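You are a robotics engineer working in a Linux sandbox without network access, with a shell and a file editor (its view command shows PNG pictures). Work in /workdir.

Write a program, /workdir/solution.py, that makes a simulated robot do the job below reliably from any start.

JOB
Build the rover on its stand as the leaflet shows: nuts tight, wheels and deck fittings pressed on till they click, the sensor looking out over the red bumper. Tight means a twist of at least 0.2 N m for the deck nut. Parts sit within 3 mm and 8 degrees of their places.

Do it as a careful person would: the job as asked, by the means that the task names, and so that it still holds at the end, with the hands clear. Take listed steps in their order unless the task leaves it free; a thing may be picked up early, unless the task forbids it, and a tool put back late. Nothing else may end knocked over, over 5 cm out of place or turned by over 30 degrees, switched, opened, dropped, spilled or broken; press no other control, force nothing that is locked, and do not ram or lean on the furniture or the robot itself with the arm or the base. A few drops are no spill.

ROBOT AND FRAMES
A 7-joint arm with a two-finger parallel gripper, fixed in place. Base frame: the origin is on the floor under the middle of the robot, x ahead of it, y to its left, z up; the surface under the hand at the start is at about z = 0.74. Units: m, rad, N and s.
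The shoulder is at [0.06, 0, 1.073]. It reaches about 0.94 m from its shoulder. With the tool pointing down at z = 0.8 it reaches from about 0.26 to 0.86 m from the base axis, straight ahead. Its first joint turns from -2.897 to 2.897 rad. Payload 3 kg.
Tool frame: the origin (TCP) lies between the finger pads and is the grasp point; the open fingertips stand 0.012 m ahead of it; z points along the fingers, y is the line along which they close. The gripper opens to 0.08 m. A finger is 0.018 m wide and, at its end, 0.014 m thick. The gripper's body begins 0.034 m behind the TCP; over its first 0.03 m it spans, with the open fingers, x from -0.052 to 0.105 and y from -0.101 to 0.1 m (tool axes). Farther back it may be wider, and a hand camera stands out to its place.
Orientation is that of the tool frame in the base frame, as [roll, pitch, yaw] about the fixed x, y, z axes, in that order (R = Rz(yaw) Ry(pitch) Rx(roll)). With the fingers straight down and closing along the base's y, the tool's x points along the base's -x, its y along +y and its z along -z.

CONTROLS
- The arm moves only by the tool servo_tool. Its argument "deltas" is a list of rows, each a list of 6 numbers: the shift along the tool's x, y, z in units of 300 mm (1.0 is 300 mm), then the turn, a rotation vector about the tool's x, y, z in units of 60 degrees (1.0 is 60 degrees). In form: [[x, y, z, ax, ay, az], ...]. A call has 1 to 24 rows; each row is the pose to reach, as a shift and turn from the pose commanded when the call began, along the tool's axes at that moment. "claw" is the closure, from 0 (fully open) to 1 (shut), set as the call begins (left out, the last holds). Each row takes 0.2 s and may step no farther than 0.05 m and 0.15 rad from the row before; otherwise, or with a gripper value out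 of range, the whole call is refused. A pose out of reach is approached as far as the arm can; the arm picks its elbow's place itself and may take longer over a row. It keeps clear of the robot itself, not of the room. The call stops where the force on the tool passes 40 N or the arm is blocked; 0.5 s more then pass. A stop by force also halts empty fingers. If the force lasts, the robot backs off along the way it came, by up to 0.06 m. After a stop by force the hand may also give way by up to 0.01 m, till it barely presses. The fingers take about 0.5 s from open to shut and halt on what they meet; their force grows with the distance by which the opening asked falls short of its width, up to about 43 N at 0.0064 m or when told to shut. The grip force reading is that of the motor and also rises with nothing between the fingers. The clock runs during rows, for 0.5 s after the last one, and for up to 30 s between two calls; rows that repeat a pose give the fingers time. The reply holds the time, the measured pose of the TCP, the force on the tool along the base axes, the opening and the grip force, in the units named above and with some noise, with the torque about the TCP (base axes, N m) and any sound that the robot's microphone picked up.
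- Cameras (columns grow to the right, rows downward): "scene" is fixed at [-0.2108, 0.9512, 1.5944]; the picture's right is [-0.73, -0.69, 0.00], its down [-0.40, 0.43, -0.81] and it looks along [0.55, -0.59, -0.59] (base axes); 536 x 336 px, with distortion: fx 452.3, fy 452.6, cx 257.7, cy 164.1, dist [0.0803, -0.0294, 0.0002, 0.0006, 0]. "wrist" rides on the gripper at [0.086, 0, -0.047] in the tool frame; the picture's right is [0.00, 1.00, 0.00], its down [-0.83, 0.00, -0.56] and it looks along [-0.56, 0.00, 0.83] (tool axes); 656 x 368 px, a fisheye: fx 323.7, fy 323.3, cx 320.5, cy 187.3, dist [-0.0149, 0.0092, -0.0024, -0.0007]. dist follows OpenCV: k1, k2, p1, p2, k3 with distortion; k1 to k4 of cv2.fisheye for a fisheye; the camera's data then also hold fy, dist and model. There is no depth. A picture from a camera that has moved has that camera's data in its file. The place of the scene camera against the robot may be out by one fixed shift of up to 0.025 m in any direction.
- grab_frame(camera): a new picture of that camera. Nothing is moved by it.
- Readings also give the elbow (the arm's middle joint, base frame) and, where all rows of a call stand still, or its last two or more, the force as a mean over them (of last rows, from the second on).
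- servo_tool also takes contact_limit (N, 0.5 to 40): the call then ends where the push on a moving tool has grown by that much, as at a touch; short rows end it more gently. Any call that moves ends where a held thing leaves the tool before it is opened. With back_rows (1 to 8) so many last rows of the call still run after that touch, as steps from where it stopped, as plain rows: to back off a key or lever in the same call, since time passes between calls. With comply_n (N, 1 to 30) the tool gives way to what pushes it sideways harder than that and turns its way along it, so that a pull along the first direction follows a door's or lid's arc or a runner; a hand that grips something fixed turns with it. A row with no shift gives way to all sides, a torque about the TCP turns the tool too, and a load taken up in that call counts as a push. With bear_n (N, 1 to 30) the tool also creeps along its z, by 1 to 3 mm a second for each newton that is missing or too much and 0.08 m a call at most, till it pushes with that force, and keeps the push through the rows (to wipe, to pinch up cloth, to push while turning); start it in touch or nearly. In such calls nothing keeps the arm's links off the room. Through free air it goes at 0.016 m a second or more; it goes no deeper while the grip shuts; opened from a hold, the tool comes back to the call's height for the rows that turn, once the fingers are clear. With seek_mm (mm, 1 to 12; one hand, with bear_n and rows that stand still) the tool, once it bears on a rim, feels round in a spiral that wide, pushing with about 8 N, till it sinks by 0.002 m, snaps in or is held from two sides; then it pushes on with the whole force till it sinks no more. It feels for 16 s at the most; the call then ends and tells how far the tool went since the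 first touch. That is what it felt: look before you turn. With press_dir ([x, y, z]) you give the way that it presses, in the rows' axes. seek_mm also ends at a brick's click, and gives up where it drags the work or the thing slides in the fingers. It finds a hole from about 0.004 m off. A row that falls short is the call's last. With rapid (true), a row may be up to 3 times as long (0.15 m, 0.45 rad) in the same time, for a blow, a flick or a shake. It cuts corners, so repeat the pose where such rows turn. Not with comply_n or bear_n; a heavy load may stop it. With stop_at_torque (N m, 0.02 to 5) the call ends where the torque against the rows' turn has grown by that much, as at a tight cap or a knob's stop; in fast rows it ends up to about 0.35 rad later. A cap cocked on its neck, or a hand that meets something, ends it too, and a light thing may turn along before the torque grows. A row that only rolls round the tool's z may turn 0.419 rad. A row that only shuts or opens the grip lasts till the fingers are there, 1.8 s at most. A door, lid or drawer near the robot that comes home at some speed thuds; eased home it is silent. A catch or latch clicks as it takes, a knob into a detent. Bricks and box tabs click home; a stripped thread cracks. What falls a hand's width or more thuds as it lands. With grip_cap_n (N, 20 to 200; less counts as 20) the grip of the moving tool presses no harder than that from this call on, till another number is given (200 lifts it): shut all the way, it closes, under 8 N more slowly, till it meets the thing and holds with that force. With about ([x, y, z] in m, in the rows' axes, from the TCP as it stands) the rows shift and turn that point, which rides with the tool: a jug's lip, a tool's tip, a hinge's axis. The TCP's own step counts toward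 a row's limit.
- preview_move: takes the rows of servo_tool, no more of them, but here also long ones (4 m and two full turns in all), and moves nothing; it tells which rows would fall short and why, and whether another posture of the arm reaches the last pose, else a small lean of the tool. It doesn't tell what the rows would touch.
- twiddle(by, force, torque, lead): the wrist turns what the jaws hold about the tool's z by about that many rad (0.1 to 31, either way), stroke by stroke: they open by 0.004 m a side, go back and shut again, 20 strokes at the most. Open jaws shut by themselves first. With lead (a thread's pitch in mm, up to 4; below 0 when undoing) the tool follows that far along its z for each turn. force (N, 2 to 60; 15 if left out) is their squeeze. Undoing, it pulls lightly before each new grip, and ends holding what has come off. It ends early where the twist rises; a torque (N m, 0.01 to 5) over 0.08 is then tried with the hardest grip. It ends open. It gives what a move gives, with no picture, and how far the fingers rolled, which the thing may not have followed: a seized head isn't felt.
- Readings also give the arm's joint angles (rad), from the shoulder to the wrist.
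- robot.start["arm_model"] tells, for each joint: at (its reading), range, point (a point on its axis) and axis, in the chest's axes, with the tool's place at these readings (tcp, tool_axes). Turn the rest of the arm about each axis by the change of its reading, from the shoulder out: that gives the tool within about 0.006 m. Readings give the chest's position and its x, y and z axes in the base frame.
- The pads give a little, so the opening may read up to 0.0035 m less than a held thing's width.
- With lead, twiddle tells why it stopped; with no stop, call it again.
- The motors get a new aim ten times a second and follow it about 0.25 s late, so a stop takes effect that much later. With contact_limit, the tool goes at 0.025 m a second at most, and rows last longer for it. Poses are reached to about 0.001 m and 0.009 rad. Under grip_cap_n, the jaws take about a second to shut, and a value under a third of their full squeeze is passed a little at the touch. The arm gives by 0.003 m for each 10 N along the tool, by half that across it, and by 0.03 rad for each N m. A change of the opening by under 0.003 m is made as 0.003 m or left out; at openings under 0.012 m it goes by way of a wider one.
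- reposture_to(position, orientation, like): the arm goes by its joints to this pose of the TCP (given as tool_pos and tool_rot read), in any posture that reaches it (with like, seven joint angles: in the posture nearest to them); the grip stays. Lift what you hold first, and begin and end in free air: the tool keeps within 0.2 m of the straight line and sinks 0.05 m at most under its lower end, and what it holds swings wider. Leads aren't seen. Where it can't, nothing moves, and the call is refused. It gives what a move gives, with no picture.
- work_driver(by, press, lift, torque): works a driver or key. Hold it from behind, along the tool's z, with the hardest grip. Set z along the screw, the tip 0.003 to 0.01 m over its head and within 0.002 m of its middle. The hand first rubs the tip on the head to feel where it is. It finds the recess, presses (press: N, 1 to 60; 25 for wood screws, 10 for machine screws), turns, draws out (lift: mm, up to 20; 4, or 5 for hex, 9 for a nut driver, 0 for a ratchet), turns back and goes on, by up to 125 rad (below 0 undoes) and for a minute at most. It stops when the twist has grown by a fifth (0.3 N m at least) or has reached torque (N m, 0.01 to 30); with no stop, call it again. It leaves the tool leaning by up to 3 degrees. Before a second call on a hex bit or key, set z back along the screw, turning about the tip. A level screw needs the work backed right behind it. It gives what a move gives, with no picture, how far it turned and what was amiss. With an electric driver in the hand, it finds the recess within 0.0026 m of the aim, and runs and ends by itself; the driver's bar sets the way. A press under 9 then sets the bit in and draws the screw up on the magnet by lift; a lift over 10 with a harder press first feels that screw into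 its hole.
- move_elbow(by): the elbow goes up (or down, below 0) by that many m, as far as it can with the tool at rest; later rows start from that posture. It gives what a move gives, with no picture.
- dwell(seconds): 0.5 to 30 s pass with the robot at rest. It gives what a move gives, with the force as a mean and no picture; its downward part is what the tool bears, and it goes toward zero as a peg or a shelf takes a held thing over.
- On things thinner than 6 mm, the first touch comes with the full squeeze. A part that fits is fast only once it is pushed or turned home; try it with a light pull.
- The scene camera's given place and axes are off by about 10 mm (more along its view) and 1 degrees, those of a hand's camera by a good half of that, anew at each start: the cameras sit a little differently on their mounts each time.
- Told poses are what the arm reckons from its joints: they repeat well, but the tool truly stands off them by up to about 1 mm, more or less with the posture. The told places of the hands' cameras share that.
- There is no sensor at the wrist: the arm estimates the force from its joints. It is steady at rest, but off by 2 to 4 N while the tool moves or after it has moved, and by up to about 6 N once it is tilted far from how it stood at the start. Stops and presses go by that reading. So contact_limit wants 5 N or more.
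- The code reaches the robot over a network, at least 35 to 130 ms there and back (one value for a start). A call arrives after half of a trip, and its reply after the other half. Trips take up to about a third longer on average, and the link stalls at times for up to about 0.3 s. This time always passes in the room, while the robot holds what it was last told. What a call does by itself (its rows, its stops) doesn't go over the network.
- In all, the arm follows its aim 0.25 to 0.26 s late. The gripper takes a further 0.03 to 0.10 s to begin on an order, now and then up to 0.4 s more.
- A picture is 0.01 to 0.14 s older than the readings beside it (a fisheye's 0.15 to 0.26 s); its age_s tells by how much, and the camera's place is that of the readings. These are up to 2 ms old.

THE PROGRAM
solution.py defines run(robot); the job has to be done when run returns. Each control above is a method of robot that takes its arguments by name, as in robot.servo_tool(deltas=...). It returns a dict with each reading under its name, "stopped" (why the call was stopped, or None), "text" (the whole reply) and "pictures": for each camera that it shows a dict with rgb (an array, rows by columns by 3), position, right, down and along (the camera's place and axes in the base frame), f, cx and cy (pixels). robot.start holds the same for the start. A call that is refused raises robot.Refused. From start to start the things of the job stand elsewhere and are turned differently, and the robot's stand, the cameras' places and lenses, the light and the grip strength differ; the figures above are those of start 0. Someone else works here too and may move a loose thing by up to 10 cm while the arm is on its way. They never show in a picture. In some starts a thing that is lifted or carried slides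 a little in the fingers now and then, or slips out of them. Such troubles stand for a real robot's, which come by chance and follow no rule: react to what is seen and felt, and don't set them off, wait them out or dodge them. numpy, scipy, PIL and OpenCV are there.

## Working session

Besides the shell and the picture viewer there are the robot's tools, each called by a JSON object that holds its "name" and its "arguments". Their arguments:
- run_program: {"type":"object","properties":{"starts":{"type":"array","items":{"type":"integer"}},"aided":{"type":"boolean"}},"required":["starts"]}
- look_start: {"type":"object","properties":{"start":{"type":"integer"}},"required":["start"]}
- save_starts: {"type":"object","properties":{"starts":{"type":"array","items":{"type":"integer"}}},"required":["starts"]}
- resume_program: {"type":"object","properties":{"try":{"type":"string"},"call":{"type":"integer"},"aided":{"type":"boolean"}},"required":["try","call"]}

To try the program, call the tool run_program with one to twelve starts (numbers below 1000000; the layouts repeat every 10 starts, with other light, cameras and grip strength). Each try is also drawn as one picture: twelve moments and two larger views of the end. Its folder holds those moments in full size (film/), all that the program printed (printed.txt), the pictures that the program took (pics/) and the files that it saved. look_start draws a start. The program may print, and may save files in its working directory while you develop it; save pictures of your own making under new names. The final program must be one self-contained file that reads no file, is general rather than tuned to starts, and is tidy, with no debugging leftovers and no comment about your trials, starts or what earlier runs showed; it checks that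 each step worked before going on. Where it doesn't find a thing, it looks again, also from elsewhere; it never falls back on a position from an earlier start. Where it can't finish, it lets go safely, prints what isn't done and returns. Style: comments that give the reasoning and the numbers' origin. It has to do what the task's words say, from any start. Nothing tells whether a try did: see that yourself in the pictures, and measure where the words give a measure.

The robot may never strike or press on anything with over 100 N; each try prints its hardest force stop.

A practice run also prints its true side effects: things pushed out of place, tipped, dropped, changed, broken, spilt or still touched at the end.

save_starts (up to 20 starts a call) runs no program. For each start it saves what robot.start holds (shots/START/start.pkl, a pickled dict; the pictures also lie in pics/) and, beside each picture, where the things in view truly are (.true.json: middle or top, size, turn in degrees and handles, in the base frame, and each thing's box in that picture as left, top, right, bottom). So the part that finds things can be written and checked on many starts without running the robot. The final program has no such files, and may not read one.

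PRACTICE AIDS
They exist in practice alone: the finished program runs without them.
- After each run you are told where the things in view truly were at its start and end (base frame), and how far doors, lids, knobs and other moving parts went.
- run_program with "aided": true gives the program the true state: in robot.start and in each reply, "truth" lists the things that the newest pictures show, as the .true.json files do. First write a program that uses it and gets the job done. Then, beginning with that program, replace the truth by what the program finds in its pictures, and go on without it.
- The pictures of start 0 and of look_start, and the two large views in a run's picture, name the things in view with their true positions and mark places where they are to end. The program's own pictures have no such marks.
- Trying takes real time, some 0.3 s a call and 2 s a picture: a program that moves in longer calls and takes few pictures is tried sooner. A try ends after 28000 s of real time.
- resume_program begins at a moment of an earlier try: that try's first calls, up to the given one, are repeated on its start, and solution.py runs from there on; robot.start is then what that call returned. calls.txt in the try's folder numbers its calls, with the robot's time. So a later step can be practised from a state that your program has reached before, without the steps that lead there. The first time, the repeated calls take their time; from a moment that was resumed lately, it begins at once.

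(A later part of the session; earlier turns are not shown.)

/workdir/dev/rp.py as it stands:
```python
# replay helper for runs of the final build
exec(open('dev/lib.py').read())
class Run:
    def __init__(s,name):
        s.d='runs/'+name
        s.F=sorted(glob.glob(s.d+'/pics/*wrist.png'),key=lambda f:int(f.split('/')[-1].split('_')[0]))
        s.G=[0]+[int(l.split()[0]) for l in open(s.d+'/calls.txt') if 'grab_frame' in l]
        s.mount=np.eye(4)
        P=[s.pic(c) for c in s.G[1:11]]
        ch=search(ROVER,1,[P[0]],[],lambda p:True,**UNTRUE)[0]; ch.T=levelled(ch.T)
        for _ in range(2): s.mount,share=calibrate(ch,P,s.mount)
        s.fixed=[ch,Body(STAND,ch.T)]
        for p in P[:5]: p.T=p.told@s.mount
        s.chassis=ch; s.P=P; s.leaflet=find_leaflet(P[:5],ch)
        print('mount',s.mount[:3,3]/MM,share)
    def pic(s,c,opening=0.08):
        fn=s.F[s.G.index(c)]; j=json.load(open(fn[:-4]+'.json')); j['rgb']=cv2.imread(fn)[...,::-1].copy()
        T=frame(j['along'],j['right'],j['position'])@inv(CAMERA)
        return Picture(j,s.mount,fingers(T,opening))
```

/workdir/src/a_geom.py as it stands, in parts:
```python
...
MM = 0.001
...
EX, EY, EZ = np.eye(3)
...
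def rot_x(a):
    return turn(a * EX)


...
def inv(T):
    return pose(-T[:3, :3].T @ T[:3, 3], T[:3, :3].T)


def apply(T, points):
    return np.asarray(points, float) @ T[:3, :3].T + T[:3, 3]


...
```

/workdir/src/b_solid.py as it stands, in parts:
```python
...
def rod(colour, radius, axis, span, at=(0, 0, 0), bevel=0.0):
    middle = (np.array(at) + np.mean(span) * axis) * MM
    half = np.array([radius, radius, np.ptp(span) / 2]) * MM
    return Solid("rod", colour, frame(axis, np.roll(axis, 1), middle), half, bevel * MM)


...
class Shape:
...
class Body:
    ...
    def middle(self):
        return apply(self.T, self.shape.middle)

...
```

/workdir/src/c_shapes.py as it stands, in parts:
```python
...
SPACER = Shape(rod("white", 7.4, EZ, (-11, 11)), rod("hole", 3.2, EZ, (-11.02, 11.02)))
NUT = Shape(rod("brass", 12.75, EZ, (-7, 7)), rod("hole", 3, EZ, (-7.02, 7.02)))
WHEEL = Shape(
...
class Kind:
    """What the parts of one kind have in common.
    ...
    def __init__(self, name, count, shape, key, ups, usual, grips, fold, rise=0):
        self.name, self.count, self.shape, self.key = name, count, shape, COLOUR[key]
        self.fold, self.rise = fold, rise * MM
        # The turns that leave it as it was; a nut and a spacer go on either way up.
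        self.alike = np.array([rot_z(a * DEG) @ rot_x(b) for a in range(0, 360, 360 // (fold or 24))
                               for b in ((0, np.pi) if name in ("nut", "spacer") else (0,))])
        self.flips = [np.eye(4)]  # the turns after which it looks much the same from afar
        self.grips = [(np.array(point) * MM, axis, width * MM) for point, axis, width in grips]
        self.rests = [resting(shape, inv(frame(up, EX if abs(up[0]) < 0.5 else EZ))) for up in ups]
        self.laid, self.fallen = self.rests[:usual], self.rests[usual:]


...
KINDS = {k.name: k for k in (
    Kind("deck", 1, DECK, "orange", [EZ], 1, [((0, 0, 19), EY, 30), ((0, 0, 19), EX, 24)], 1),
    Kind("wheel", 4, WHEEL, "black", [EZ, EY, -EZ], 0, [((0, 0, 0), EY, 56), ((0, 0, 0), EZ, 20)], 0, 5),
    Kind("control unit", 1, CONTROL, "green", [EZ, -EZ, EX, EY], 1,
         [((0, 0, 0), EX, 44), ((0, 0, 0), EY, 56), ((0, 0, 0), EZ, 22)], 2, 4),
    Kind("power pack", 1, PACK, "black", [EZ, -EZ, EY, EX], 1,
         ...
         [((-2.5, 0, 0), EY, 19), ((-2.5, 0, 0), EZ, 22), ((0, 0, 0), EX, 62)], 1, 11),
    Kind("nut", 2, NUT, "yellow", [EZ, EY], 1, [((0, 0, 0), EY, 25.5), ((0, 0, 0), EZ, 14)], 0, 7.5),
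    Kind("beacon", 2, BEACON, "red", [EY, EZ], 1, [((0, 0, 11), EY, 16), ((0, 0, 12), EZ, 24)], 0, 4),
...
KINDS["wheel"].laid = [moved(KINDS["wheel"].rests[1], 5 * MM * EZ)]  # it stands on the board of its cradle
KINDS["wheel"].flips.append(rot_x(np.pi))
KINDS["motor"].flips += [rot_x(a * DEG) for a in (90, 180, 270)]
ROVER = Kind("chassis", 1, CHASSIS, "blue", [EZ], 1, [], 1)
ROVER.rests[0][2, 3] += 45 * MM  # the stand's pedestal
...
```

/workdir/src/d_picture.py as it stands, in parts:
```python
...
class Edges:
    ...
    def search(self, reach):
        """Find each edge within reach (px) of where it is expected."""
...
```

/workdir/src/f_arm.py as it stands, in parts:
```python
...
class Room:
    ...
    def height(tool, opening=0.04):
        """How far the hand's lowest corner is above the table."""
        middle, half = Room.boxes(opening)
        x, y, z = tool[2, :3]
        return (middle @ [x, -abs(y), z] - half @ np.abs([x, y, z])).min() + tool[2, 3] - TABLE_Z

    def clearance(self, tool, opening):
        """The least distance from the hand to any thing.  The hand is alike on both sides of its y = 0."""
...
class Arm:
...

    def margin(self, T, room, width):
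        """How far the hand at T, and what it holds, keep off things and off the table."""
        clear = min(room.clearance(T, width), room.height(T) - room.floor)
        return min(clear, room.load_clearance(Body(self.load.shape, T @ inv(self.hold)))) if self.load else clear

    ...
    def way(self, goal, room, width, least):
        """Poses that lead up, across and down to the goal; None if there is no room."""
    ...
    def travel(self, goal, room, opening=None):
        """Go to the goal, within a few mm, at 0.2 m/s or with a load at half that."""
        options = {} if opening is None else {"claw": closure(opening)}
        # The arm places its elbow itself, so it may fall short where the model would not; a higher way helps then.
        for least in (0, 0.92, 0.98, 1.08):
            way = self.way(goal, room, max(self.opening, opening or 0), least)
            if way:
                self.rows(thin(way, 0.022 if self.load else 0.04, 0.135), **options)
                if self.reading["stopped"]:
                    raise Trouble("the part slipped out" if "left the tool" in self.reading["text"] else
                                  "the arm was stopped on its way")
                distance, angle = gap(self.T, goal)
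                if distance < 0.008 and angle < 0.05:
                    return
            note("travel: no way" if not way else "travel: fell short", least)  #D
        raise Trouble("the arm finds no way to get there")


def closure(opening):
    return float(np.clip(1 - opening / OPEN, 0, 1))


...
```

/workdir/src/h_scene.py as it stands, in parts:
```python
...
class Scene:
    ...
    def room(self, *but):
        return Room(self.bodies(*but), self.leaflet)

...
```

```bash
cd /workdir; cat src/e_find.py; cat src/z_dev.py; cat dev/t55.py
```

```text
# ---------------------------------------------------------------------------
# Finding things: colour blobs say where to try, a drawn template says how the
# thing lies, and its edges then give the exact pose.
# ---------------------------------------------------------------------------
UNKNOWN = COLOUR["hand"]


def match_table():
    """MATCH[expected, seen]: +1 where a pixel bears a paint out, -1 where it belies it."""
    M = 2 * np.eye(len(PAINT)) - 1
    c = COLOUR
    M[c["brass"], c["yellow"]] = 1
    M[[c["brass"], c["yellow"]], c["wood"]] = 0  # yellow blurred into grey
    M[c["white"], c["wood"]] = 0  # white lit by the cradle
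    M[c["label"], [c["white"], c["table"], c["black"], c["wood"]]] = 1, 0, 0, 0  # it has print on it
    M[c["steel"], [c["table"], c["white"], c["black"]]] = 0, 0.6, -0.4
    M[c["hole"], [c["table"], c["black"], c["wood"], c["yellow"], c["white"], c["orange"]]] = 0.5, 1, 0.5, 0, 0, 0
    M[:, UNKNOWN] = M[UNKNOWN] = M[c["table"]] = 0
    return M


MATCH = match_table()
# The same for what lies behind a part.  The table may be in shade or in the sun.
BACK = MATCH.copy()
BACK[COLOUR["table"], :UNKNOWN] = -1
BACK[COLOUR["table"], [COLOUR["table"], COLOUR["white"], COLOUR["black"]]] = 0.3, 0, 0
BACK[COLOUR["white"], COLOUR["table"]] = BACK[COLOUR["steel"], COLOUR["table"]] = 0.3


def paints(picture):
    """The paint of each pixel.  The limits lie midway between the paints' hues and saturations."""
    hue, sat, value = cv2.split(cv2.cvtColor(cv2.GaussianBlur(picture.rgb, (3, 3), 0.6), cv2.COLOR_RGB2HSV))
    hue = (hue + 60) % 360 - 60
    label = np.where(sat < 0.33, COLOUR["table"], UNKNOWN).astype(np.uint8)
    label[(value < 0.45) & (sat < 0.5)] = COLOUR["black"]
    for name, low, high, least in (("wood", 20, 48, 0.33), ("blue", 205, 240, 0.5), ("red", -25, 11, 0.5),
                                   ("orange", 11, 30, 0.66), ("yellow", 31, 64, 0.62), ("green", 95, 155, 0.33)):
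        label[(hue > low) & (hue < high) & (sat > least) & (value > (0.45 if name == "wood" else 0.18))] = COLOUR[name]
    # White is grey that is brighter than any 45 mm square of grey it could be part of.
    grey = label == COLOUR["table"]
    span = (picture.eye[2] - TABLE_Z) / max(-picture.T[2, 2], 0.6)
    square = np.ones((int(picture.focal[0] * 0.045 / span) | 1,) * 2, np.uint8)
    inner = cv2.erode(grey.astype(np.uint8), np.ones((5, 5), np.uint8)) > 0
    floor = cv2.erode(np.where(inner, cv2.blur(value, (5, 5)), 9).astype(np.float32), square)
    ground = cv2.dilate(np.where(floor < 9, floor, 0).astype(np.float32), square)
    label[grey & (value > 1.2 * ground)] = COLOUR["white"]
    columns, rows = np.meshgrid(*map(np.arange, picture.size))
    label[~picture.inside(np.dstack([columns, rows]), 1)] = UNKNOWN
    return cover(picture, label, picture.hand)


def cover(picture, label, bodies):
    """Blot these bodies out of a picture of labels."""
    for body in bodies:
        for solid in body.shape.solids:
            points = apply(body.T @ solid.T, solid.points)
            points = points[unit(points - picture.eye) @ picture.T[:3, 2] > 0.3]
            if len(points) > 2:
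                hull = cv2.convexHull(np.round(picture.project(points)).astype(np.int32))
                cv2.fillConvexPoly(label, hull, UNKNOWN)
                cv2.polylines(label, [hull], True, UNKNOWN, 3)
    return label


def blobs(picture, label, colour, z):
    """Middle (at height z) and area of each patch of one paint."""
    mask = cv2.morphologyEx((label == colour).astype(np.uint8), cv2.MORPH_OPEN, np.ones((2, 2), np.uint8))
    _, _, stats, centres = cv2.connectedComponentsWithStats(mask)
    keep = np.flatnonzero(stats[1:, 4] > 12) + 1
    if not len(keep):
        return []
    points = picture.on_plane(centres[keep], z)
    areas = stats[keep, 4] * ((points - picture.eye) ** 2).sum(1) / picture.focal.prod()
    return list(zip(points, areas))


def template(picture, body, count, others=()):
    """A grid of pixels over the body, the paint that each should show, and the grid's pitch."""
    reach = picture.focal[0] * body.shape.radius / np.linalg.norm(body.middle - picture.eye) * 1.1
    steps = np.linspace(-reach, reach, count)
    pixels = picture.project(body.middle) + np.stack(np.meshgrid(steps, steps), -1).reshape(-1, 2)
    _, colour, normal, owner = cast([body, *others], picture.eye, picture.rays(pixels))
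    colour[(colour == COLOUR["white"]) & (normal[:, 2] < 0.7)] = COLOUR["steel"]  # in shade it is as grey as the table
    hit = owner[:, 0] == 0
    return pixels[hit], colour[hit], steps[1] - steps[0]


def look_up(label, pixels):
    u = np.clip(np.round(pixels).astype(int), 0, np.array(label.shape[::-1]) - 1)
    return label[u[..., 1], u[..., 0]]


def slide(picture, label, body, count, stride):
    """Slide the body's template over the labels: the best share of it borne out, and the pose there."""
    pixels, colour, pitch = template(picture, body, count)
    steps = np.arange(-6, 7) * pitch * stride
    shifts = np.stack(np.meshgrid(steps, steps), -1).reshape(-1, 2)
    score = MATCH[colour, look_up(label, pixels + shifts[:, None])].sum(1) - 1e-3 * np.abs(shifts).sum(1)
    best = score.argmax()
    middle = picture.on_plane(picture.project(body.middle) + shifts[best], body.middle[2])[0]
    return score[best] / max(len(colour), 1), moved(body.T, middle - body.middle)


def spun(T, about, angle):
    """T turned about the upright through a point."""
    return pose(about) @ rot_z(angle) @ pose(-about) @ T


def guesses(picture, label, kind, rests, spot):
    """The poses near the spot under which the kind best covers the labels."""
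    rough = []
    for rest in rests:
        alike = kind.fold if abs(rest[2, 2]) > 0.9 else 1
        turns = 24 // alike if alike else 1
        trials = [slide(picture, label, Part(kind, shift(*spot[:2]) @ rot_z(i * 15 * DEG) @ rest), 20, 1.2)
                  for i in range(turns)]
        rough += [t for i, t in enumerate(trials) if t[0] >= max(trials[i - 1][0], trials[(i + 1) % turns][0])]
    rough.sort(key=lambda t: -t[0])
    fine = [max((slide(picture, label, Part(kind, spun(T, apply(T, kind.shape.middle), a * DEG)), 32, 0.4)
                 for a in (0, -5, 5, -10, 10)), key=lambda t: t[0])
            for share, T in rough[:4] if share > max(0.1, 0.65 * rough[0][0])]
    return [T for share, T in fine if share > max(0.15, 0.7 * max(f[0] for f in fine))]


def likeness(body, pictures, others):
    """How well the paints agree, from -1 to 1.  Small patches, like a wheel's cap, weigh more than their share."""
    total, count = np.zeros(len(PAINT)), np.zeros(len(PAINT))
    for picture in pictures:
        pixels, colour, _ = template(picture, body, 40, others)
        seen = look_up(picture.labels, pixels)
        told = (seen != UNKNOWN) & (~np.isin(colour, (COLOUR["steel"], COLOUR["label"])) | (MATCH[colour, seen] != 0))
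        np.add.at(total, colour[told], MATCH[colour, seen][told])
        np.add.at(count, colour[told], 1)
    return (total / np.sqrt(count + 9)).sum() / max((count / np.sqrt(count + 9)).sum(), 1e-6)


def seeing(body, pictures, most):
    """The nearest of the pictures that have the body in their frame."""
    fit_in = [p for p in pictures if p.inside(p.project(body.middle), 8)]
    return sorted(fit_in, key=lambda p: np.linalg.norm(p.eye - body.middle))[:most]


def hidden(body, eye, others):
    """The share of the body that other things hide from the eye."""
    sight = apply(body.T, body.shape.points[::len(body.shape.points) // 30]) - eye
    return np.mean(cast(near(body, others), eye, unit(sight))[0] < np.linalg.norm(sight, axis=1) - 3 * MM)


def near(body, others, distance=0.12):
    return [o for o in others if o is not body and
            np.linalg.norm(o.middle - body.middle) < distance + o.shape.radius + body.shape.radius]


# A part on the table may shift and turn on it; the table's height is known to about half a millimetre.
ON_TABLE = np.array([10 * MM, 10 * MM, 0.3 * MM, 0.2 * DEG, 0.2 * DEG, 20 * DEG])
WIDE = 9, 6, 4, 3, 2, 2  # reaches (px) for a fit that may start some 5 mm off
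SURE = 0.45  # a score that only the real thing gets, even from afar
FAIR = 0.33  # look-alikes stay under 0.3
GLIMPSE = 8  # edges of less weight than this, some 25 px of them, prove little


def judge(part, pictures, others, slack=ON_TABLE, axes=None, reaches=(6, 4, 3, 2, 2)):
    """Fit the part and score it from 0 to 1 by its edges and its paints."""
    others = near(part, others)
    share, part.weight = fit(part, pictures, others, slack, axes, reaches)
    part.share = share * min(part.weight / GLIMPSE, 1)
    part.score = part.share * max(likeness(part, pictures, others), 0)
    return part.score


def overlap(a, b):
    inner = apply(a.T, 0.5 * (a.shape.points[::5] + a.shape.middle))
    return b.distance(inner).min() < 0


def search(kind, wanted, pictures, known, where, fallen=False, **play):
    """What looks like this kind at places that `where` admits, the best first."""
    rests = kind.laid + kind.fallen * fallen
    height = apply(rests[0], kind.shape.middle)[2]
    size = kind.shape.radius ** 2
    seeds = []
    for picture in pictures:
        label = cover(picture, picture.labels.copy(), known)
        seeds += [(np.linalg.norm(spot - picture.eye) * (1 + abs(np.log(area / size / 1.3))), spot, picture, label)
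                  for spot, area in blobs(picture, label, kind.key, height)
                  if 0.08 * size < area < 8 * size and where(spot)]
    best = []
    for _, spot, picture, label in sorted(seeds, key=lambda s: s[0]):
        if any(p.score > SURE and np.linalg.norm(p.middle - spot) < 0.9 * kind.shape.radius for p in best):
            continue
        for T in guesses(picture, label, kind, rests, spot):
            part = Part(kind, T)
            judge(part, seeing(part, pictures, 3), known, **play)
            rivals = [p for p in best if overlap(part, p)]
            if part.score > max([0.1] + [p.score for p in rivals]) and \
                    not any(overlap(part, o) for o in near(part, known, 0)):
                best = [p for p in best if p not in rivals] + [part]
        if sum(p.score > SURE for p in best) >= wanted:
            break
    return sorted(best, key=lambda p: -p.score)


@functools.cache
def surface(kind):
    """About 200 points all over a kind, from its middle, with their normals and paints."""
    random, middle, rows = np.random.default_rng(0), 2 * EZ, []
    body = Body(kind.shape, pose(middle - kind.shape.middle))
    for along in unit(random.normal(size=(60, 3))):
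        eye = middle - along
        rays = unit(along + random.uniform(-1, 1, (40, 2)) @ frame(along, EX)[:3, :2].T * kind.shape.radius)
        depth, colour, normal, owner = cast([body], eye, rays)
        rows.append(np.c_[eye + rays * depth[:, None] - middle, normal, colour][owner[:, 0] == 0])
    rows = random.permutation(np.vstack(rows))[:200]
    colour = rows[:, 6].astype(int)
    return rows[:, :3], rows[:, 3:6], np.where(colour == COLOUR["white"], COLOUR["steel"], colour)


class Backdrop:
    """What a picture would show, at every third pixel, if there were only the known bodies."""

    def __init__(self, picture, known):
        self.picture = picture
        self.pixels = np.dstack(np.meshgrid(*(np.arange(0, n, 3) for n in picture.size)))
        self.rays = picture.rays(self.pixels).reshape(*self.pixels.shape[:2], 3)
        depth, colour, _, _ = cast(known, picture.eye, self.rays.reshape(-1, 3))
        self.depth, self.colour = depth.reshape(self.rays.shape[:2]), colour.reshape(self.rays.shape[:2])

    def unexplained(self, kind):
        """Where a paint of this kind shows that is not expected: the points on the backdrop, and the rays to them."""
        seen = look_up(self.picture.labels, self.pixels)
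        own = (seen == kind.key) | (seen == COLOUR["table"]) & (kind.key == COLOUR["white"])
        odd = cv2.erode((own & (BACK[self.colour, seen] <= 0)).astype(np.uint8), np.ones((2, 2), np.uint8)) > 0
        return np.c_[self.picture.eye + self.rays[odd] * self.depth[odd, None], self.rays[odd]]

    def gain(self, points, normals, colour):
        """How much better the picture is explained by each of these sets of surface points."""
        view = self.picture.eye - points
        span, pixels = np.linalg.norm(view, axis=-1), self.picture.project(points)
        seen = look_up(self.picture.labels, pixels)
        shown = np.maximum((normals * view).sum(-1) / span, 0) * (span < look_up(self.depth, pixels / 3) + 3 * MM)
        return (shown * (MATCH[colour, seen] - BACK[look_up(self.colour, pixels / 3), seen])).sum(-1)


# A part that leans on something may be any way round.
ASKEW = np.r_[[4 * MM] * 3, [8 * DEG] * 3]


def rummage(kind, pictures, known, where):
    """Look, where `where` admits, for a part that has fallen on something: neither its height nor its lie is known.

    Random poses in front of the unexplained patches are improved step by step; the best is returned, or None."""
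    backdrops, random = [Backdrop(p, known) for p in pictures], np.random.default_rng(0)
    patches = np.vstack([b.unexplained(kind) for b in backdrops])
    (points, normals, colour), size = surface(kind), kind.shape.radius
    patches = patches[where(patches[:, :3] - patches[:, 3:] * size)]
    if len(patches) < 4:
        return None

    def gain(R, p):
        at, facing = points @ R.transpose(0, 2, 1) + p[:, None], normals @ R.transpose(0, 2, 1)
        sunk = np.maximum(TABLE_Z - at[..., 2].min(1) - 2 * MM, 0)
        return sum(b.gain(at, facing, colour) for b in backdrops) - 5 * sunk / MM - 1000 * ~where(p)

    def jolts(n, angle):
        return Rotation.from_rotvec(random.normal(0, angle, (n, 3))).as_matrix()

    n = 2400
    lies = np.array([rot_z(a * DEG) @ rest for rest in kind.rests for a in range(0, 360, 10)])[:, :3, :3]
    picks = random.choice(patches, n)
    R = jolts(n, 0.3) @ random.choice(lies, n)
    p = picks[:, :3] - picks[:, 3:] * random.uniform(0, size + 0.01, (n, 1)) + random.normal(0, 0.3 * size, (n, 3))
    value = gain(R, p)
    for stage, keep in enumerate((100, 60, 60, 40, 40, 24, 24, 16, 16, 12)):
        best, brood, scale = np.argsort(-value)[:keep], 900 // keep, 0.8 ** stage
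        R, p = np.repeat(R[best], brood, 0), np.repeat(p[best], brood, 0)
        child = np.arange(len(p)) % brood > 0  # the first of each brood is the parent itself
        R[child] = jolts(child.sum(), 0.25 * scale) @ R[child]
        p[child] += random.normal(0, (0.1 * size + 2 * MM) * scale, (child.sum(), 3))
        value = gain(R, p).reshape(keep, brood)
        best = np.arange(keep) * brood + value.argmax(1)
        R, p, value = R[best], p[best], value.max(1)
    parts = [Part(kind, pose(p[i], R[i]) @ pose(-kind.shape.middle) @ flip)
             for i in np.argsort(-value)[:5] if value[i] > 0 for flip in kind.flips]
    for part in parts:
        judge(part, pictures, known, ASKEW, reaches=WIDE)
< truncated lines 288-305 >
...0.04, -1, 1) @ weight / (weight.sum() + 2)
    middle = picture.on_plane(picture.project(part.middle) + shifts[score.argmax()], part.middle[2])[0]
    return score.max(), Part(part.kind, moved(part.T, middle - part.middle))


def trace(kind, pictures, known, spots):
    """Look round these spots on the table for a part by its outline alone.  The best is returned, or None.

    That finds a white part in deep shade, where it is as grey as the table."""
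    lies = [rot_z(a * DEG) @ rest for rest in kind.rests
            for a in range(0, 360 if kind.fold else 180 if abs(rest[2, 2]) < 0.5 else 1, 20)]
    trials = []
    for picture in pictures:
        light = np.log(cv2.GaussianBlur(picture.rgb.mean(2), (0, 0), 1) + 0.05)
        slope = np.dstack(np.gradient(light)[::-1])
        slope[cover(picture, picture.labels.copy(), known) == UNKNOWN] = 0
        for spot in spots:
            parts = [Part(kind, shift(*spot[:2]) @ T) for T in lies]
            if seeing(parts[0], [picture], 1) and hidden(parts[0], picture.eye, known) < 1:
                trials += [slide_outline(picture, slope, part) for part in parts]
    parts = [part for _, part in sorted(trials, key=lambda t: -t[0])[:20]]
    for part in parts:
        judge(part, pictures, known)
    note("trace", [(round(float(t[0]), 2), round(float(t[1].share), 2), round(t[1].weight)) for t in sorted(trials, key=lambda t: -t[0])[:20:2]])  #D
    parts = [p for p in parts if p.weight > 2 * GLIMPSE and not any(overlap(p, o) for o in near(p, known, 0))]
    return max(parts, key=lambda p: p.share, default=None)


def rests_on(part, known):
    """Whether the part touches the table or a body, and is not sunk in one."""
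    points = part.points
    distance = np.min([points[:, 2] - TABLE_Z] + [b.distance(points) for b in near(part, known, 0.01)], 0)
    return distance.min() < 4 * MM and np.mean(distance < -2 * MM) < 0.2


# Till its mount is trued up, the camera may be off in any direction.
UNTRUE = {"slack": np.r_[[10 * MM] * 3, 1.5 * DEG, 1.5 * DEG, 20 * DEG], "reaches": (9, 9, 6, 6, 4, 3, 2, 2)}


def levelled(T):
    """The chassis stands level, at a known height."""
    return shift(*T[:2, 3], ROVER.rests[0][2, 3]) @ rot_z(heading(T[:, 0]))


def sighting(chassis, picture):
    """The chassis' edges, found wherever this one picture shows them.

    Its walls lie only 3 mm apart, so a search from where they are expected could take one for the other."""
    seen = Part(ROVER, chassis.T)
    for count, stride in ((20, 1.2), (32, 0.4)):
        seen.T = slide(picture, picture.labels, seen, count, stride)[1]
    share, _ = fit(seen, [picture], [], **UNTRUE)
    edges = Edges(picture, seen, [])
    if len(edges.points):
        edges.search(2)
        edges.body, edges.weight = chassis, edges.weight * share ** 4  # a poor match hardly counts
    return edges


def calibrate(chassis, pictures, mount):
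    """Fit the chassis and the camera's mount together.  Returns the mount and the agreement of the edges.

    The told place of the camera is off by about 6 mm and 0.6 degrees, always alike.  Each
    picture is also off by a little of its own, since the arm's readings are not exact."""
    slack = np.r_[[8 * MM] * 3, [1 * DEG] * 3,
                  1, 1, 0.15 * MM, 1e-5, 1e-5, 1,
                  np.tile([0.15 * MM] * 3 + [0.03 * DEG] * 3, len(pictures))]
    x = np.r_[mount[:3, 3], rotvec(mount), np.zeros(len(slack) - 6)]
    home = levelled(chassis.T)
    edges = [(j, e) for j, p in enumerate(pictures) if len((e := sighting(chassis, p)).points)]
    for reach in (100, 20, 6, 5, 3, 2, 2):
        if reach < 6:  # now the sightings agree, and the edges are sought again where they are expected
            stand = [Body(STAND, chassis.T)]
            edges = [(j, e) for j, p in enumerate(pictures) if len((e := Edges(p, chassis, stand)).points)]
            for _, e in edges:
                e.search(reach)
        for _ in range(3):
            H = np.diag(1 / slack ** 2)
            g = -H @ x
            for j, e in edges:
                r, camera = e.misfit(), -e.jacobian(e.picture.T)
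                J = np.hstack([camera, e.jacobian(pose(chassis.T[:3, 3])), camera])
                k = np.r_[0:12, 12 + 6 * j:18 + 6 * j]
                w = e.weight * e.strength / (1 + (r / (0.3 * reach)) ** 2) ** 2
                H[np.ix_(k, k)] += J.T @ (w[:, None] * J)
                g[k] += J.T @ (w * r)
            x = x + np.linalg.solve(H, g)
            chassis.T = moved(home @ turn(x[9:12]), x[6:9])
            for picture, d in zip(pictures, x[12:].reshape(-1, 6)):
                picture.T = picture.told @ twist(x[:6]) @ twist(d)
    return twist(x[:6]), agreement([e for _, e in edges])[0]


def find_leaflet(pictures, chassis):
    """The leaflet leans back at 60 degrees behind the rover; its white foot is a long straight edge on the table."""
    back, across = np.meshgrid(np.arange(0.1, 0.5, 0.004), np.arange(-0.6, 0.6, 0.005), indexing="ij")
    grid = np.stack([-back, across, 0 * back], -1)
    best = -np.inf, None
    for yaw in np.arange(-26, 27, 2) * DEG:
        F = pose(np.r_[chassis.T[:2, 3], TABLE_Z]) @ rot_z(heading(chassis.T[:, 0]) + yaw)
        step, count = np.zeros((2, len(back) - 3, back.shape[1]))
        for picture in pictures:
            pixels = picture.project(apply(F, grid))
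            white, seen = sample(picture.rgb, pixels).min(2), look_up(picture.labels, pixels) != UNKNOWN
            both = seen[3:] & seen[:-3]
            step += both * (np.clip(white[3:] - np.maximum(white[:-3], 0.85), 0, 0.35) - 0.1)
            count += both
        score = cv2.blur(step / np.maximum(count, 1), (int(LEAFLET_WIDTH / 0.005), 1), borderType=cv2.BORDER_CONSTANT)
        i, j = np.unravel_index(score.argmax(), score.shape)
        if score[i, j] > best[0]:
            best = score[i, j], F @ pose(grid[i + 1, j]) @ rot_y(60 * DEG)
    return Body(LEAFLET, best[1]) if best[0] > 0.06 else None


# ---- development hooks -----------------------------------------------------
import pickle, base64, zlib, traceback
np.set_printoptions(suppress=True, linewidth=200, precision=4)
SHAPES = dict(CHASSIS=CHASSIS, STAND=STAND, CRADLE=CRADLE, LEAFLET=LEAFLET)
DEV = dict(calls=0, log=[], clock=0, pics=0, troubles=0)


LOG = open("log.txt", "a") if "mont" not in dir() and "glob" not in dir() else None


def note(*a):
    print(f"[{DEV['calls']} t{DEV['clock']:.0f} c{time.process_time():.0f}]",
          *[round(float(x), 4) if isinstance(x, (float, np.floating)) else x for x in a], file=LOG, flush=True)


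def mm(T):
    return f"{np.round(T[:3, 3] / MM, 2)} {np.round(rotvec(T) / DEG, 2)}"


class Spy:
    def __init__(self, robot):
        self._r, self.start, self.Refused = robot, dict(robot.start), robot.Refused

    def inject(self, k):
        job = DEV["job"]; arm = job.arm
        names = [f.name for f in traceback.extract_stack()]
        if not arm.load or "travel" not in names or "install" not in names or DEV.get("busy"):
            return None
        kind = arm.load.kind
        if DEV.setdefault("drops", []).count(kind.name) >= (kind.count + 1) // 2 or RNG.random() > INJECT:
            return None
        at = [apply(arm.T, np.array(d[:3]) * 0.3) for d in k["deltas"]]
        c = [i for i, p in enumerate(at) if np.linalg.norm((p - job.scene.chassis.middle)[:2]) < 0.15]
        if not c or np.linalg.norm((at[0] - at[-1])[:2]) < 0.01:
            return None
        i = RNG.choice(c)
        DEV["busy"] = True; DEV["drops"].append(kind.name)
        self.servo_tool(deltas=k["deltas"][:i + 1])
        self.servo_tool(deltas=[[0.0] * 6] * 2, claw=closure(arm.opening + 0.006))
        r = dict(self.servo_tool(deltas=[[0.0] * 6], claw=1.0))
        DEV["busy"] = False
        note("## DROP", kind.name, "at", np.round(apply(inv(job.scene.chassis.T), at[i]) / MM))
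        r["stopped"] = "the held thing left the tool"; r["text"] += "\nstopped: the held thing left the tool"
        return r

    def __getattr__(self, name):
        def call(**k):
            if INJECT and name == "servo_tool" and (r := self.inject(k)):
                return r
            DEV["calls"] += 1
            r = getattr(self._r, name)(**k)
            DEV["clock"] = r.get("clock", DEV["clock"])
            if name == "grab_frame":
                DEV["pics"] += 1
                DEV["truth"] = r.get("truth")
                arm = DEV["job"].arm
                pickle.dump(dict(data=r["pictures"], truth=r.get("truth"), state=freeze(DEV["job"])),
                            open(f"p{DEV['calls']:04d}.pkl", "wb"))
            else:
                extra = [l for l in r["text"].split("\n") if l.split(":")[0] not in (
                    "clock", "tool_pos", "tool_rot", "force", "wrist_torque", "grip_width", "grasp_force", "joint angles",
                    "elbow", "chest position", "chest axes", "joints allow a turn about the tool's z of", "mean force")]
                o = " ".join(f"{a}={np.round(b, 3) if a != 'deltas' else len(b)}" for a, b in k.items())
                extra = [e for e in extra if not e.startswith("stops so far")]
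                extra = [e.replace("the force on the tool changed by as much as was asked; the commanded pose now lies on the row's line, as far along as the tool got", "TOUCH") for e in extra]
                if extra or set(k) - {"deltas", "claw", "contact_limit", "seconds"}:
                    note("   ", name, o, "F", r["force"], "M", r["wrist_torque"], "w", r["grip_width"], extra)
            return r
        return call


def freeze(job):
    sc, arm = job.scene, job.arm
    names = {id(v): k for k, v in SHAPES.items()}
    plain = lambda o: {k: v for k, v in vars(o).items() if k not in ("shape", "kind")}
    return dict(calls=DEV["calls"], mount=arm.mount, model=DEV["model"], table=sc.table,
                reading={k: v for k, v in arm.reading.items() if k not in ("pictures", "truth")},
                leaflet=sc.leaflet and sc.leaflet.T, fixed=[(names[id(b.shape)], b.T) for b in sc.fixed],
                parts=[(p.kind.name, plain(p)) for p in sc.parts],
                load=sc.parts.index(arm.load) if arm.load else None, hold=arm.hold,
                grasp=job.hand.grasp and vars(job.hand.grasp), origin=job.hand.origin,
                seats=[[sc.parts.index(z.part) if z.part in sc.parts else None for z in step] for step in job.steps])


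def thaw(job, S):
    sc, arm = job.scene, job.arm
    DEV["calls"], arm.mount, sc.table = S["calls"], S["mount"], S["table"]
    sc.leaflet = None if S["leaflet"] is None else Body(LEAFLET, S["leaflet"])
    if S["fixed"]:
        sc.chassis = Part(ROVER, S["fixed"][0][1])
        sc.fixed = [sc.chassis] + [Body(SHAPES[n], T) for n, T in S["fixed"][1:]]
    for n, v in S["parts"]:
        p = Part(KINDS[n], v["T"])
        vars(p).update(v)
        sc.parts.append(p)
    arm.load, arm.hold = None if S["load"] is None else sc.parts[S["load"]], S["hold"]
    if S.get("grasp"):
        job.hand.grasp, job.hand.origin = Grasp(0, 0, 0, 0), S["origin"]
        vars(job.hand.grasp).update(S["grasp"])
    for step, row in zip(job.steps, S["seats"]):
        for z, i in zip(step, row):
            z.part = None if i is None else sc.parts[i]


def checkpoint(job, what=""):
    job.arm.call("dwell", seconds=0.5)
    pickle.dump(freeze(job), open(f"s{DEV['calls']:04d}.pkl", "wb"))
    note("== CHECKPOINT", DEV["calls"], what)


def truly(body, frame=np.eye(4)):
    t = [t for t in DEV.get("truth") or [] if "centre" in t]
    if not t:
        return ""
    b = min(t, key=lambda t: np.linalg.norm(t["centre"] - body.middle))
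    return f"truth {b['name']} off {np.round((body.middle - b['centre']) @ frame[:3, :3] / MM, 1)} yaw {b.get('yaw')} tilt {b.get('tilt')}"


INJECT = 0  #INJECT
RNG = np.random.default_rng()
STATE = None  #STATE
SCRIPT = None  #SCRIPT


def run(robot):
    spy = Spy(robot)
    S = STATE and pickle.loads(zlib.decompress(base64.b64decode(STATE)))
    if S:
        spy.start = {**S["reading"], **{k: v for k, v in robot.start.items()}, **S["model"]}
    DEV["model"] = {k: spy.start[k] for k in ("arm_model", "chest position", "chest axes")}
    job = DEV["job"] = Job(spy)
    if S:
        thaw(job, S)
    try:
        if SCRIPT:
            exec(SCRIPT, {**globals(), "job": job, "arm": job.arm, "scene": job.scene})
        else:
            try:
                if not job.scene.chassis:
                    job.scene.survey()
                    checkpoint(job, "survey")
                for step in job.steps:
                    try:
                        job.do(step)
                    except Stuck as reason:
                        note("STUCK", reason); print("STUCK", reason)
                        if not INJECT or step[0].kind.name in ("deck",):
                            raise
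                        k = step[0].kind; k.count -= sum(not z.part for z in step) - len(job.scene.loose(k))
                        if k.name == "motor":
                            job.steps[5][:] = [w for w, m in zip(job.steps[5], step) if m.part]
                        if k.name == "spacer":
                            job.steps[4][:] = [w for w, m in zip(job.steps[4], step) if m.part]
            except (Trouble, Stuck) as reason:
                print("GIVING UP", reason)
                note("GIVING UP", reason)
            job.stand_clear()
            print("left:", [seat.kind.name for seat in job.free_seats()])
    except Exception:
        print(traceback.format_exc()[-600:])
        note(traceback.format_exc())
    note("end; pictures", DEV["pics"])
exec(open('dev/lib.py').read())
import re,os
rows=[]
for log in sorted(glob.glob('runs/0*/log.txt'))[::-1]:
    d=os.path.dirname(log)
    if int(d[5:8])<12: continue
    last=-9
    for l in open(log):
        m=re.match(r'\[(\d+) t\d+ c\d+\] seated (power pack|motor|spacer|deck|nut) ',l)
        if not m: continue
        n=int(m[1]); 
        if n-last<10: continue
        last=n
        fn=f'{d}/p{n:04d}.pkl'
        if not os.path.exists(fn): continue
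        try: job=offline(fn)
        except Exception as e: continue
        c=[p for p in job.scene.parts if p.kind.name==m[2] and p.fitted]
        if not c: continue
        part=min(c,key=lambda p:np.linalg.norm(p.middle[:2]-job.arm.T[:2,3])); oth=near(part,job.scene.bodies())
        a=Part(part.kind,part.T); s1=fit(a,[job.pic],oth,ON_SEAT,reaches=(3,2,2))[0]
        b=Part(part.kind,part.T); s2=fit(b,[job.pic],oth,ASKEW,reaches=WIDE)[0]
        off=np.linalg.norm(b.points-part.points,axis=1).max()/MM
        rows.append((m[2],s1,s2,off)); 
        if s2>s1+0.07 or s1<0.45: print(d,n,m[2],'%.2f %.2f off %.1f'%(s1,s2,off),l.split('truth')[-1].strip(),flush=True)
for k in ('power pack','motor','spacer','deck','nut'):
    r=np.array([x[1:] for x in rows if x[0]==k]); print(k,len(r),np.percentile(r[:,0],[0,5,50]),np.percentile(r[:,1]-r[:,0],[50,95,100]),np.percentile(r[:,2],[50,95,100]))
```

```bash
cd /workdir; cp -r src src_bak7; python3 - <<'E'
import re
def sub(fn,a,b,n=1):
    s=open(fn).read(); assert s.count(a)>=1,(fn,a); assert n==0 or s.count(a)==n,(fn,a,s.count(a)); open(fn,'w').write(s.replace(a,b))
sub('src/c_shapes.py','''NUT = Shape(rod("brass", 12.75, EZ, (-7, 7)), rod("hole", 3, EZ, (-7.02, 7.02)))''',
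'''NUT = Shape(rod("brass", 12.6, EZ, (-3, 7)), rod("brass", 7.8, EZ, (-7, -3)), rod("hole", 3, EZ, (-7.02, 7.02)))''')
sub('src/c_shapes.py','''a nut and a spacer go on either way up.''','''a spacer goes on either way up.''')
sub('src/c_shapes.py','''if name in ("nut", "spacer") else''','''if name == "spacer" else''')
sub('src/c_shapes.py','''NUT, "yellow", [EZ, EY], 1,''','''NUT, "yellow", [EZ, EY, -EZ], 1,''')
sub('src/c_shapes.py','''KINDS["wheel"].flips.append(rot_x(np.pi))
''','''KINDS["wheel"].flips.append(rot_x(np.pi))
KINDS["nut"].flips.append(rot_x(np.pi))
''')
# both openings
sub('src/f_arm.py','''    def margin(self, T, room, width):
        """How far the hand at T, and what it holds, keep off things and off the table."""
        clear = min(room.clearance(T, width), room.height(T) - room.floor)''','''    def margin(self, T, room, openings):
        """How far the hand at T, with any of these openings, and what it holds keep off things and off the table."""
        clear = min(room.height(T) - room.floor, *(room.clearance(T, opening) for opening in openings))''')
s=open('src/f_arm.py').read()
s=s.replace('room, width','room, openings')
s=s.replace('''            way = self.way(goal, room, max(self.opening, opening or 0), least)''','''            way = self.way(goal, room, openings, least)''')
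s=s.replace('''        options = {} if opening is None else {"claw": closure(opening)}
''','''        options = {} if opening is None else {"claw": closure(opening)}
        openings = [self.opening] + [opening] * len(options)  # the fingers move on the way
''')
open('src/f_arm.py','w').write(s)
E
diff -r src src_bak7; cat dev/lib.py | head -40; cat dev/build.py
```

```text
diff -r src/c_shapes.py src_bak7/c_shapes.py
40c40
< NUT = Shape(rod("brass", 12.6, EZ, (-3, 7)), rod("brass", 7.8, EZ, (-7, -3)), rod("hole", 3, EZ, (-7.02, 7.02)))
---
> NUT = Shape(rod("brass", 12.75, EZ, (-7, 7)), rod("hole", 3, EZ, (-7.02, 7.02)))
98c98
<         # The turns that leave it as it was; a spacer goes on either way up.
---
>         # The turns that leave it as it was; a nut and a spacer go on either way up.
100c100
<                                for b in ((0, np.pi) if name == "spacer" else (0,))])
---
>                                for b in ((0, np.pi) if name in ("nut", "spacer") else (0,))])
118c118
<     Kind("nut", 2, NUT, "yellow", [EZ, EY, -EZ], 1, [((0, 0, 0), EY, 25.5), ((0, 0, 0), EZ, 14)], 0, 7.5),
---
>     Kind("nut", 2, NUT, "yellow", [EZ, EY], 1, [((0, 0, 0), EY, 25.5), ((0, 0, 0), EZ, 14)], 0, 7.5),
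125d124
< KINDS["nut"].flips.append(rot_x(np.pi))
diff -r src/f_arm.py src_bak7/f_arm.py
223,225c223,225
<     def margin(self, T, room, openings):
<         """How far the hand at T, with any of these openings, and what it holds keep off things and off the table."""
<         clear = min(room.height(T) - room.floor, *(room.clearance(T, opening) for opening in openings))
---
>     def margin(self, T, room, width):
>         """How far the hand at T, and what it holds, keep off things and off the table."""
>         clear = min(room.clearance(T, width), room.height(T) - room.floor)
228c228
<     def passes(self, T, room, openings):
---
>     def passes(self, T, room, width):
236c236
<         return lowest > (CARRY if self.load else 0.07) and self.margin(T, room, openings) > 0.65 * FAR
---
>         return lowest > (CARRY if self.load else 0.07) and self.margin(T, room, width) > 0.65 * FAR
238c238
<     def across(self, ends, room, openings, least):
---
>     def across(self, ends, room, width, least):
259c259
<             blocked[new] = [not (clear and self.passes(T, room, openings))
---
>             blocked[new] = [not (clear and self.passes(T, room, width))
266c266
<     def way(self, goal, room, openings, least):
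---
>     def way(self, goal, room, width, least):
270c270
<         stops = self.across(ends, room, openings, least)
---
>         stops = self.across(ends, room, width, least)
282,283c282,283
<         narrow = min(3 * MM, *(0.6 * self.margin(T, room, openings) - MM for T in (self.T, goal)))
<         return [self.T, *poses, goal] if all(self.margin(T, room, openings) > narrow for T in poses) else None
---
>         narrow = min(3 * MM, *(0.6 * self.margin(T, room, width) - MM for T in (self.T, goal)))
>         return [self.T, *poses, goal] if all(self.margin(T, room, width) > narrow for T in poses) else None
288d287
<         openings = [self.opening] + [opening] * len(options)  # the fingers move on the way
291c290
<             way = self.way(goal, room, openings, least)
---
>             way = self.way(goal, room, max(self.opening, opening or 0), least)
import sys,glob,pickle,json; sys.path.insert(0,'dev')
for f in sorted(glob.glob('src/[a-z]_*.py')): exec(compile(open(f).read(),f,'exec'))
from mont import mont
from ds import *
np.set_printoptions(suppress=True,linewidth=170,precision=3)
def overlay(p,bodies,others=(),sc=4,pad=15,gain=120,found=True):
    E=[Edges(p,b,[o for o in list(bodies)+list(others) if o is not b]) for b in bodies]; E=[e for e in E if len(e.points)]
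    U=p.project(np.vstack([apply(b.T,b.shape.points) for b in bodies]))
    lo=np.clip(U.min(0)-pad,0,p.size-20).astype(int);hi=np.clip(U.max(0)+pad,lo+20,p.size).astype(int)
    im=np.clip(p.rgb[lo[1]:hi[1],lo[0]:hi[0]]*gain,0,255).astype(np.uint8)
    im=cv2.resize(im,None,fx=sc,fy=sc,interpolation=cv2.INTER_CUBIC)
    for e in E:
        e.search(2); r=e.misfit()
        for u,w,s,m in zip(e.pixels(),e.weight,e.strength,r):
            c=(0,255,0) if s>0.3 and abs(m)<0.7 else (255,0,255)
            cv2.circle(im,tuple((((u-lo+0.5)*sc-0.5)*4).astype(int)),5 if w>0.3 else 2,c,-1,cv2.LINE_AA,2)
    return im
class Dummy:
    class Refused(Exception): pass
def offline(path):
    S=pickle.load(open(path,'rb')); P=S if 'state' in S else None
    if P: S=P['state']
    r=Dummy(); r.start={**S['reading'],**S['model']}
    job=Job(r); thaw(job,S); DEV['job']=job; DEV['model']=S['model']
    if P:
        DEV['truth']=P['truth']
        job.pic=Picture(P['data']['wrist'],job.arm.mount,fingers(job.arm.T,job.arm.opening))
    return job
LOG=sys.stdout
"""build.py [final] | [state.pkl] [script.py]"""
import sys,glob,re,base64,zlib
a=sys.argv[1:]
final='final' in a
src=''.join(open(f).read() for f in sorted(glob.glob('/workdir/src/[a-%s]_*.py'%('y' if final else 'z'))))
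if final:
    src=''.join(l for l in src.splitlines(True) if not l.rstrip().endswith('#D'))
else:
    for x in a:
        if x.endswith('.pkl'): src=src.replace('STATE = None  #STATE','STATE = %r'%base64.b64encode(zlib.compress(open(x,'rb').read())).decode())
        if x.startswith('inject='): src=src.replace('INJECT = 0  #INJECT','INJECT = '+x[7:])
        if x.endswith('.py'): src=src.replace('SCRIPT = None  #SCRIPT','SCRIPT = %r'%open(x).read())
compile(src,'solution.py','exec')
open('/workdir/solution.py','w').write(src)
print(len(src.splitlines()),'lines')
```

```bash
cd /workdir; export OMP_NUM_THREADS=1; cat > dev/t59.py <<'E'
exec(open('dev/rp.py').read())
LOG=None
def note(*a): pass
K=KINDS['nut']; NEW=K.shape
OLD=Shape(rod("brass", 12.75, EZ, (-7, 7)), rod("hole", 3, EZ, (-7.02, 7.02)))
KO=Kind("nut", 2, OLD, "yellow", [EZ, EY], 1, [], 0, 7.5)
for name in sys.argv[1:]:
    R=Run(name)
    known=R.fixed+[R.leaflet]
    where=lambda s: np.linalg.norm((s-R.chassis.middle)[...,:2],axis=-1)<0.7 and apply(inv(R.leaflet.T),s)[2]>-0.01
    known=known+[p for k in ('deck','motor') for p in search(KINDS[k],KINDS[k].count,R.P,known,where)[:KINDS[k].count]]
    for k in (KO,K):
        print(name,[(round(p.score,2),np.round(p.middle[:2]/MM,1)) for p in search(k,2,R.P,known,where)[:3]],flush=True)
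E
(timeout 550 python3 dev/t59.py 024_start31222 024_start40010 024_start40121 024_start40232 024_start40343 024_start40454 > v/o1.txt 2>&1 &) ; timeout 550 python3 dev/t59.py 024_start31888 024_start40565 024_start40676 024_start40787 024_start40898 024_start40909; sleep 10; cat v/o1.txt
```

```text
mount [ 9.8    4.577 -5.557] 0.8820168714570179
024_start31888 [(np.float64(0.43), array([539.6, 129.9])), (np.float64(0.38), array([745. , 303.7])), (np.float64(0.34), array([-51.6, 994.4]))]
024_start31888 [(np.float64(0.62), array([539.6, 129.8])), (np.float64(0.57), array([744.8, 303.8]))]
mount [ 2.321  5.303 -0.147] 0.8681469095732555
024_start40565 [(np.float64(0.4), array([650.9, 207.5])), (np.float64(0.37), array([579.7, 519.4])), (np.float64(0.36), array([-119.7,  990. ]))]
024_start40565 [(np.float64(0.68), array([579.6, 519.4])), (np.float64(0.56), array([650.9, 207.5]))]
mount [6.209 4.319 0.661] 0.8936271752021756
024_start40676 [(np.float64(0.41), array([-48.1, 920. ])), (np.float64(0.4), array([416.5, 238.7])), (np.float64(0.39), array([344.3, 283.5]))]
024_start40676 [(np.float64(0.68), array([416.6, 238.7])), (np.float64(0.68), array([344.4, 283.4]))]
mount [2.091 0.265 7.102] 0.8535395507496658
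024_start40787 [(np.float64(0.48), array([362.6, 455.4])), (np.float64(0.27), array([697.6, 120.7]))]
024_start40787 [(np.float64(0.66), array([362.6, 455.4])), (np.float64(0.46), array([697.8, 120.6]))]
mount [ -3.199  -0.5   -11.675] 0.8937785563667678
024_start40898 [(np.float64(0.43), array([540.7, 129.4])), (np.float64(0.42), array([746.7, 303. ]))]
024_start40898 [(np.float64(0.6), array([746.5, 303.3])), (np.float64(0.6), array([540.7, 129.5]))]
mount [-2.177  2.733 -3.069] 0.9043548175962179
024_start40909 [(np.float64(0.41), array([615.8, 549.1])), (np.float64(0.38), array([676.4,  98.9])), (np.float64(0.32), array([-115.2,  252.8]))]
024_start40909 [(np.float64(0.71), array([615.8, 549.2])), (np.float64(0.57), array([676.4,  99.2]))]
mount [-3.238  8.165 -3.692] 0.8836187628622368
024_start31222 [(np.float64(0.41), array([322.3, 169.3])), (np.float64(0.33), array([-262.1,  244.6])), (np.float64(0.28), array([742.9, 354.5]))]
024_start31222 [(np.float64(0.61), array([322.2, 169.4])), (np.float64(0.54), array([743. , 354.7]))]
mount [  0.313  -0.278 -13.664] 0.9017862146471451
024_start40010 [(np.float64(0.43), array([467.1, 833.8])), (np.float64(0.41), array([ 451.2, -258. ])), (np.float64(0.35), array([549.6, -98.4]))]
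024_start40010 [(np.float64(0.63), array([549.8, -98.2])), (np.float64(0.59), array([ 451.3, -257.9])), (np.float64(0.17), array([512.9, 819.8]))]
mount [ 3.363 -2.229  0.014] 0.8901989402163757
024_start40121 [(np.float64(0.69), array([647.5,  13.1])), (np.float64(0.51), array([724.3,  86.8]))]
024_start40121 [(np.float64(0.73), array([647.5,  13.1])), (np.float64(0.67), array([724.3,  86.8]))]
mount [1.735 1.026 0.642] 0.8916853808782754
024_start40232 [(np.float64(0.35), array([-121.2,  918.7])), (np.float64(0.35), array([321.5, 167.7])), (np.float64(0.31), array([742.3, 354.2]))]
024_start40232 [(np.float64(0.69), array([321.5, 167.7])), (np.float64(0.53), array([742.1, 354.5]))]
mount [-6.646  1.462  8.255] 0.8852211604969362
024_start40343 [(np.float64(0.4), array([261.3, 482.3])), (np.float64(0.36), array([670.1, 476.3]))]
024_start40343 [(np.float64(0.64), array([261.3, 482.2])), (np.float64(0.62), array([670.1, 476.4]))]
mount [-3.301  2.247  2.269] 0.9135844921859948
024_start40454 [(np.float64(0.47), array([482.7, 167.8])), (np.float64(0.45), array([-48.1, 919.4])), (np.float64(0.39), array([215.9, 415.8]))]
024_start40454 [(np.float64(0.71), array([215.9, 415.8])), (np.float64(0.67), array([482.8, 167.8]))]
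```

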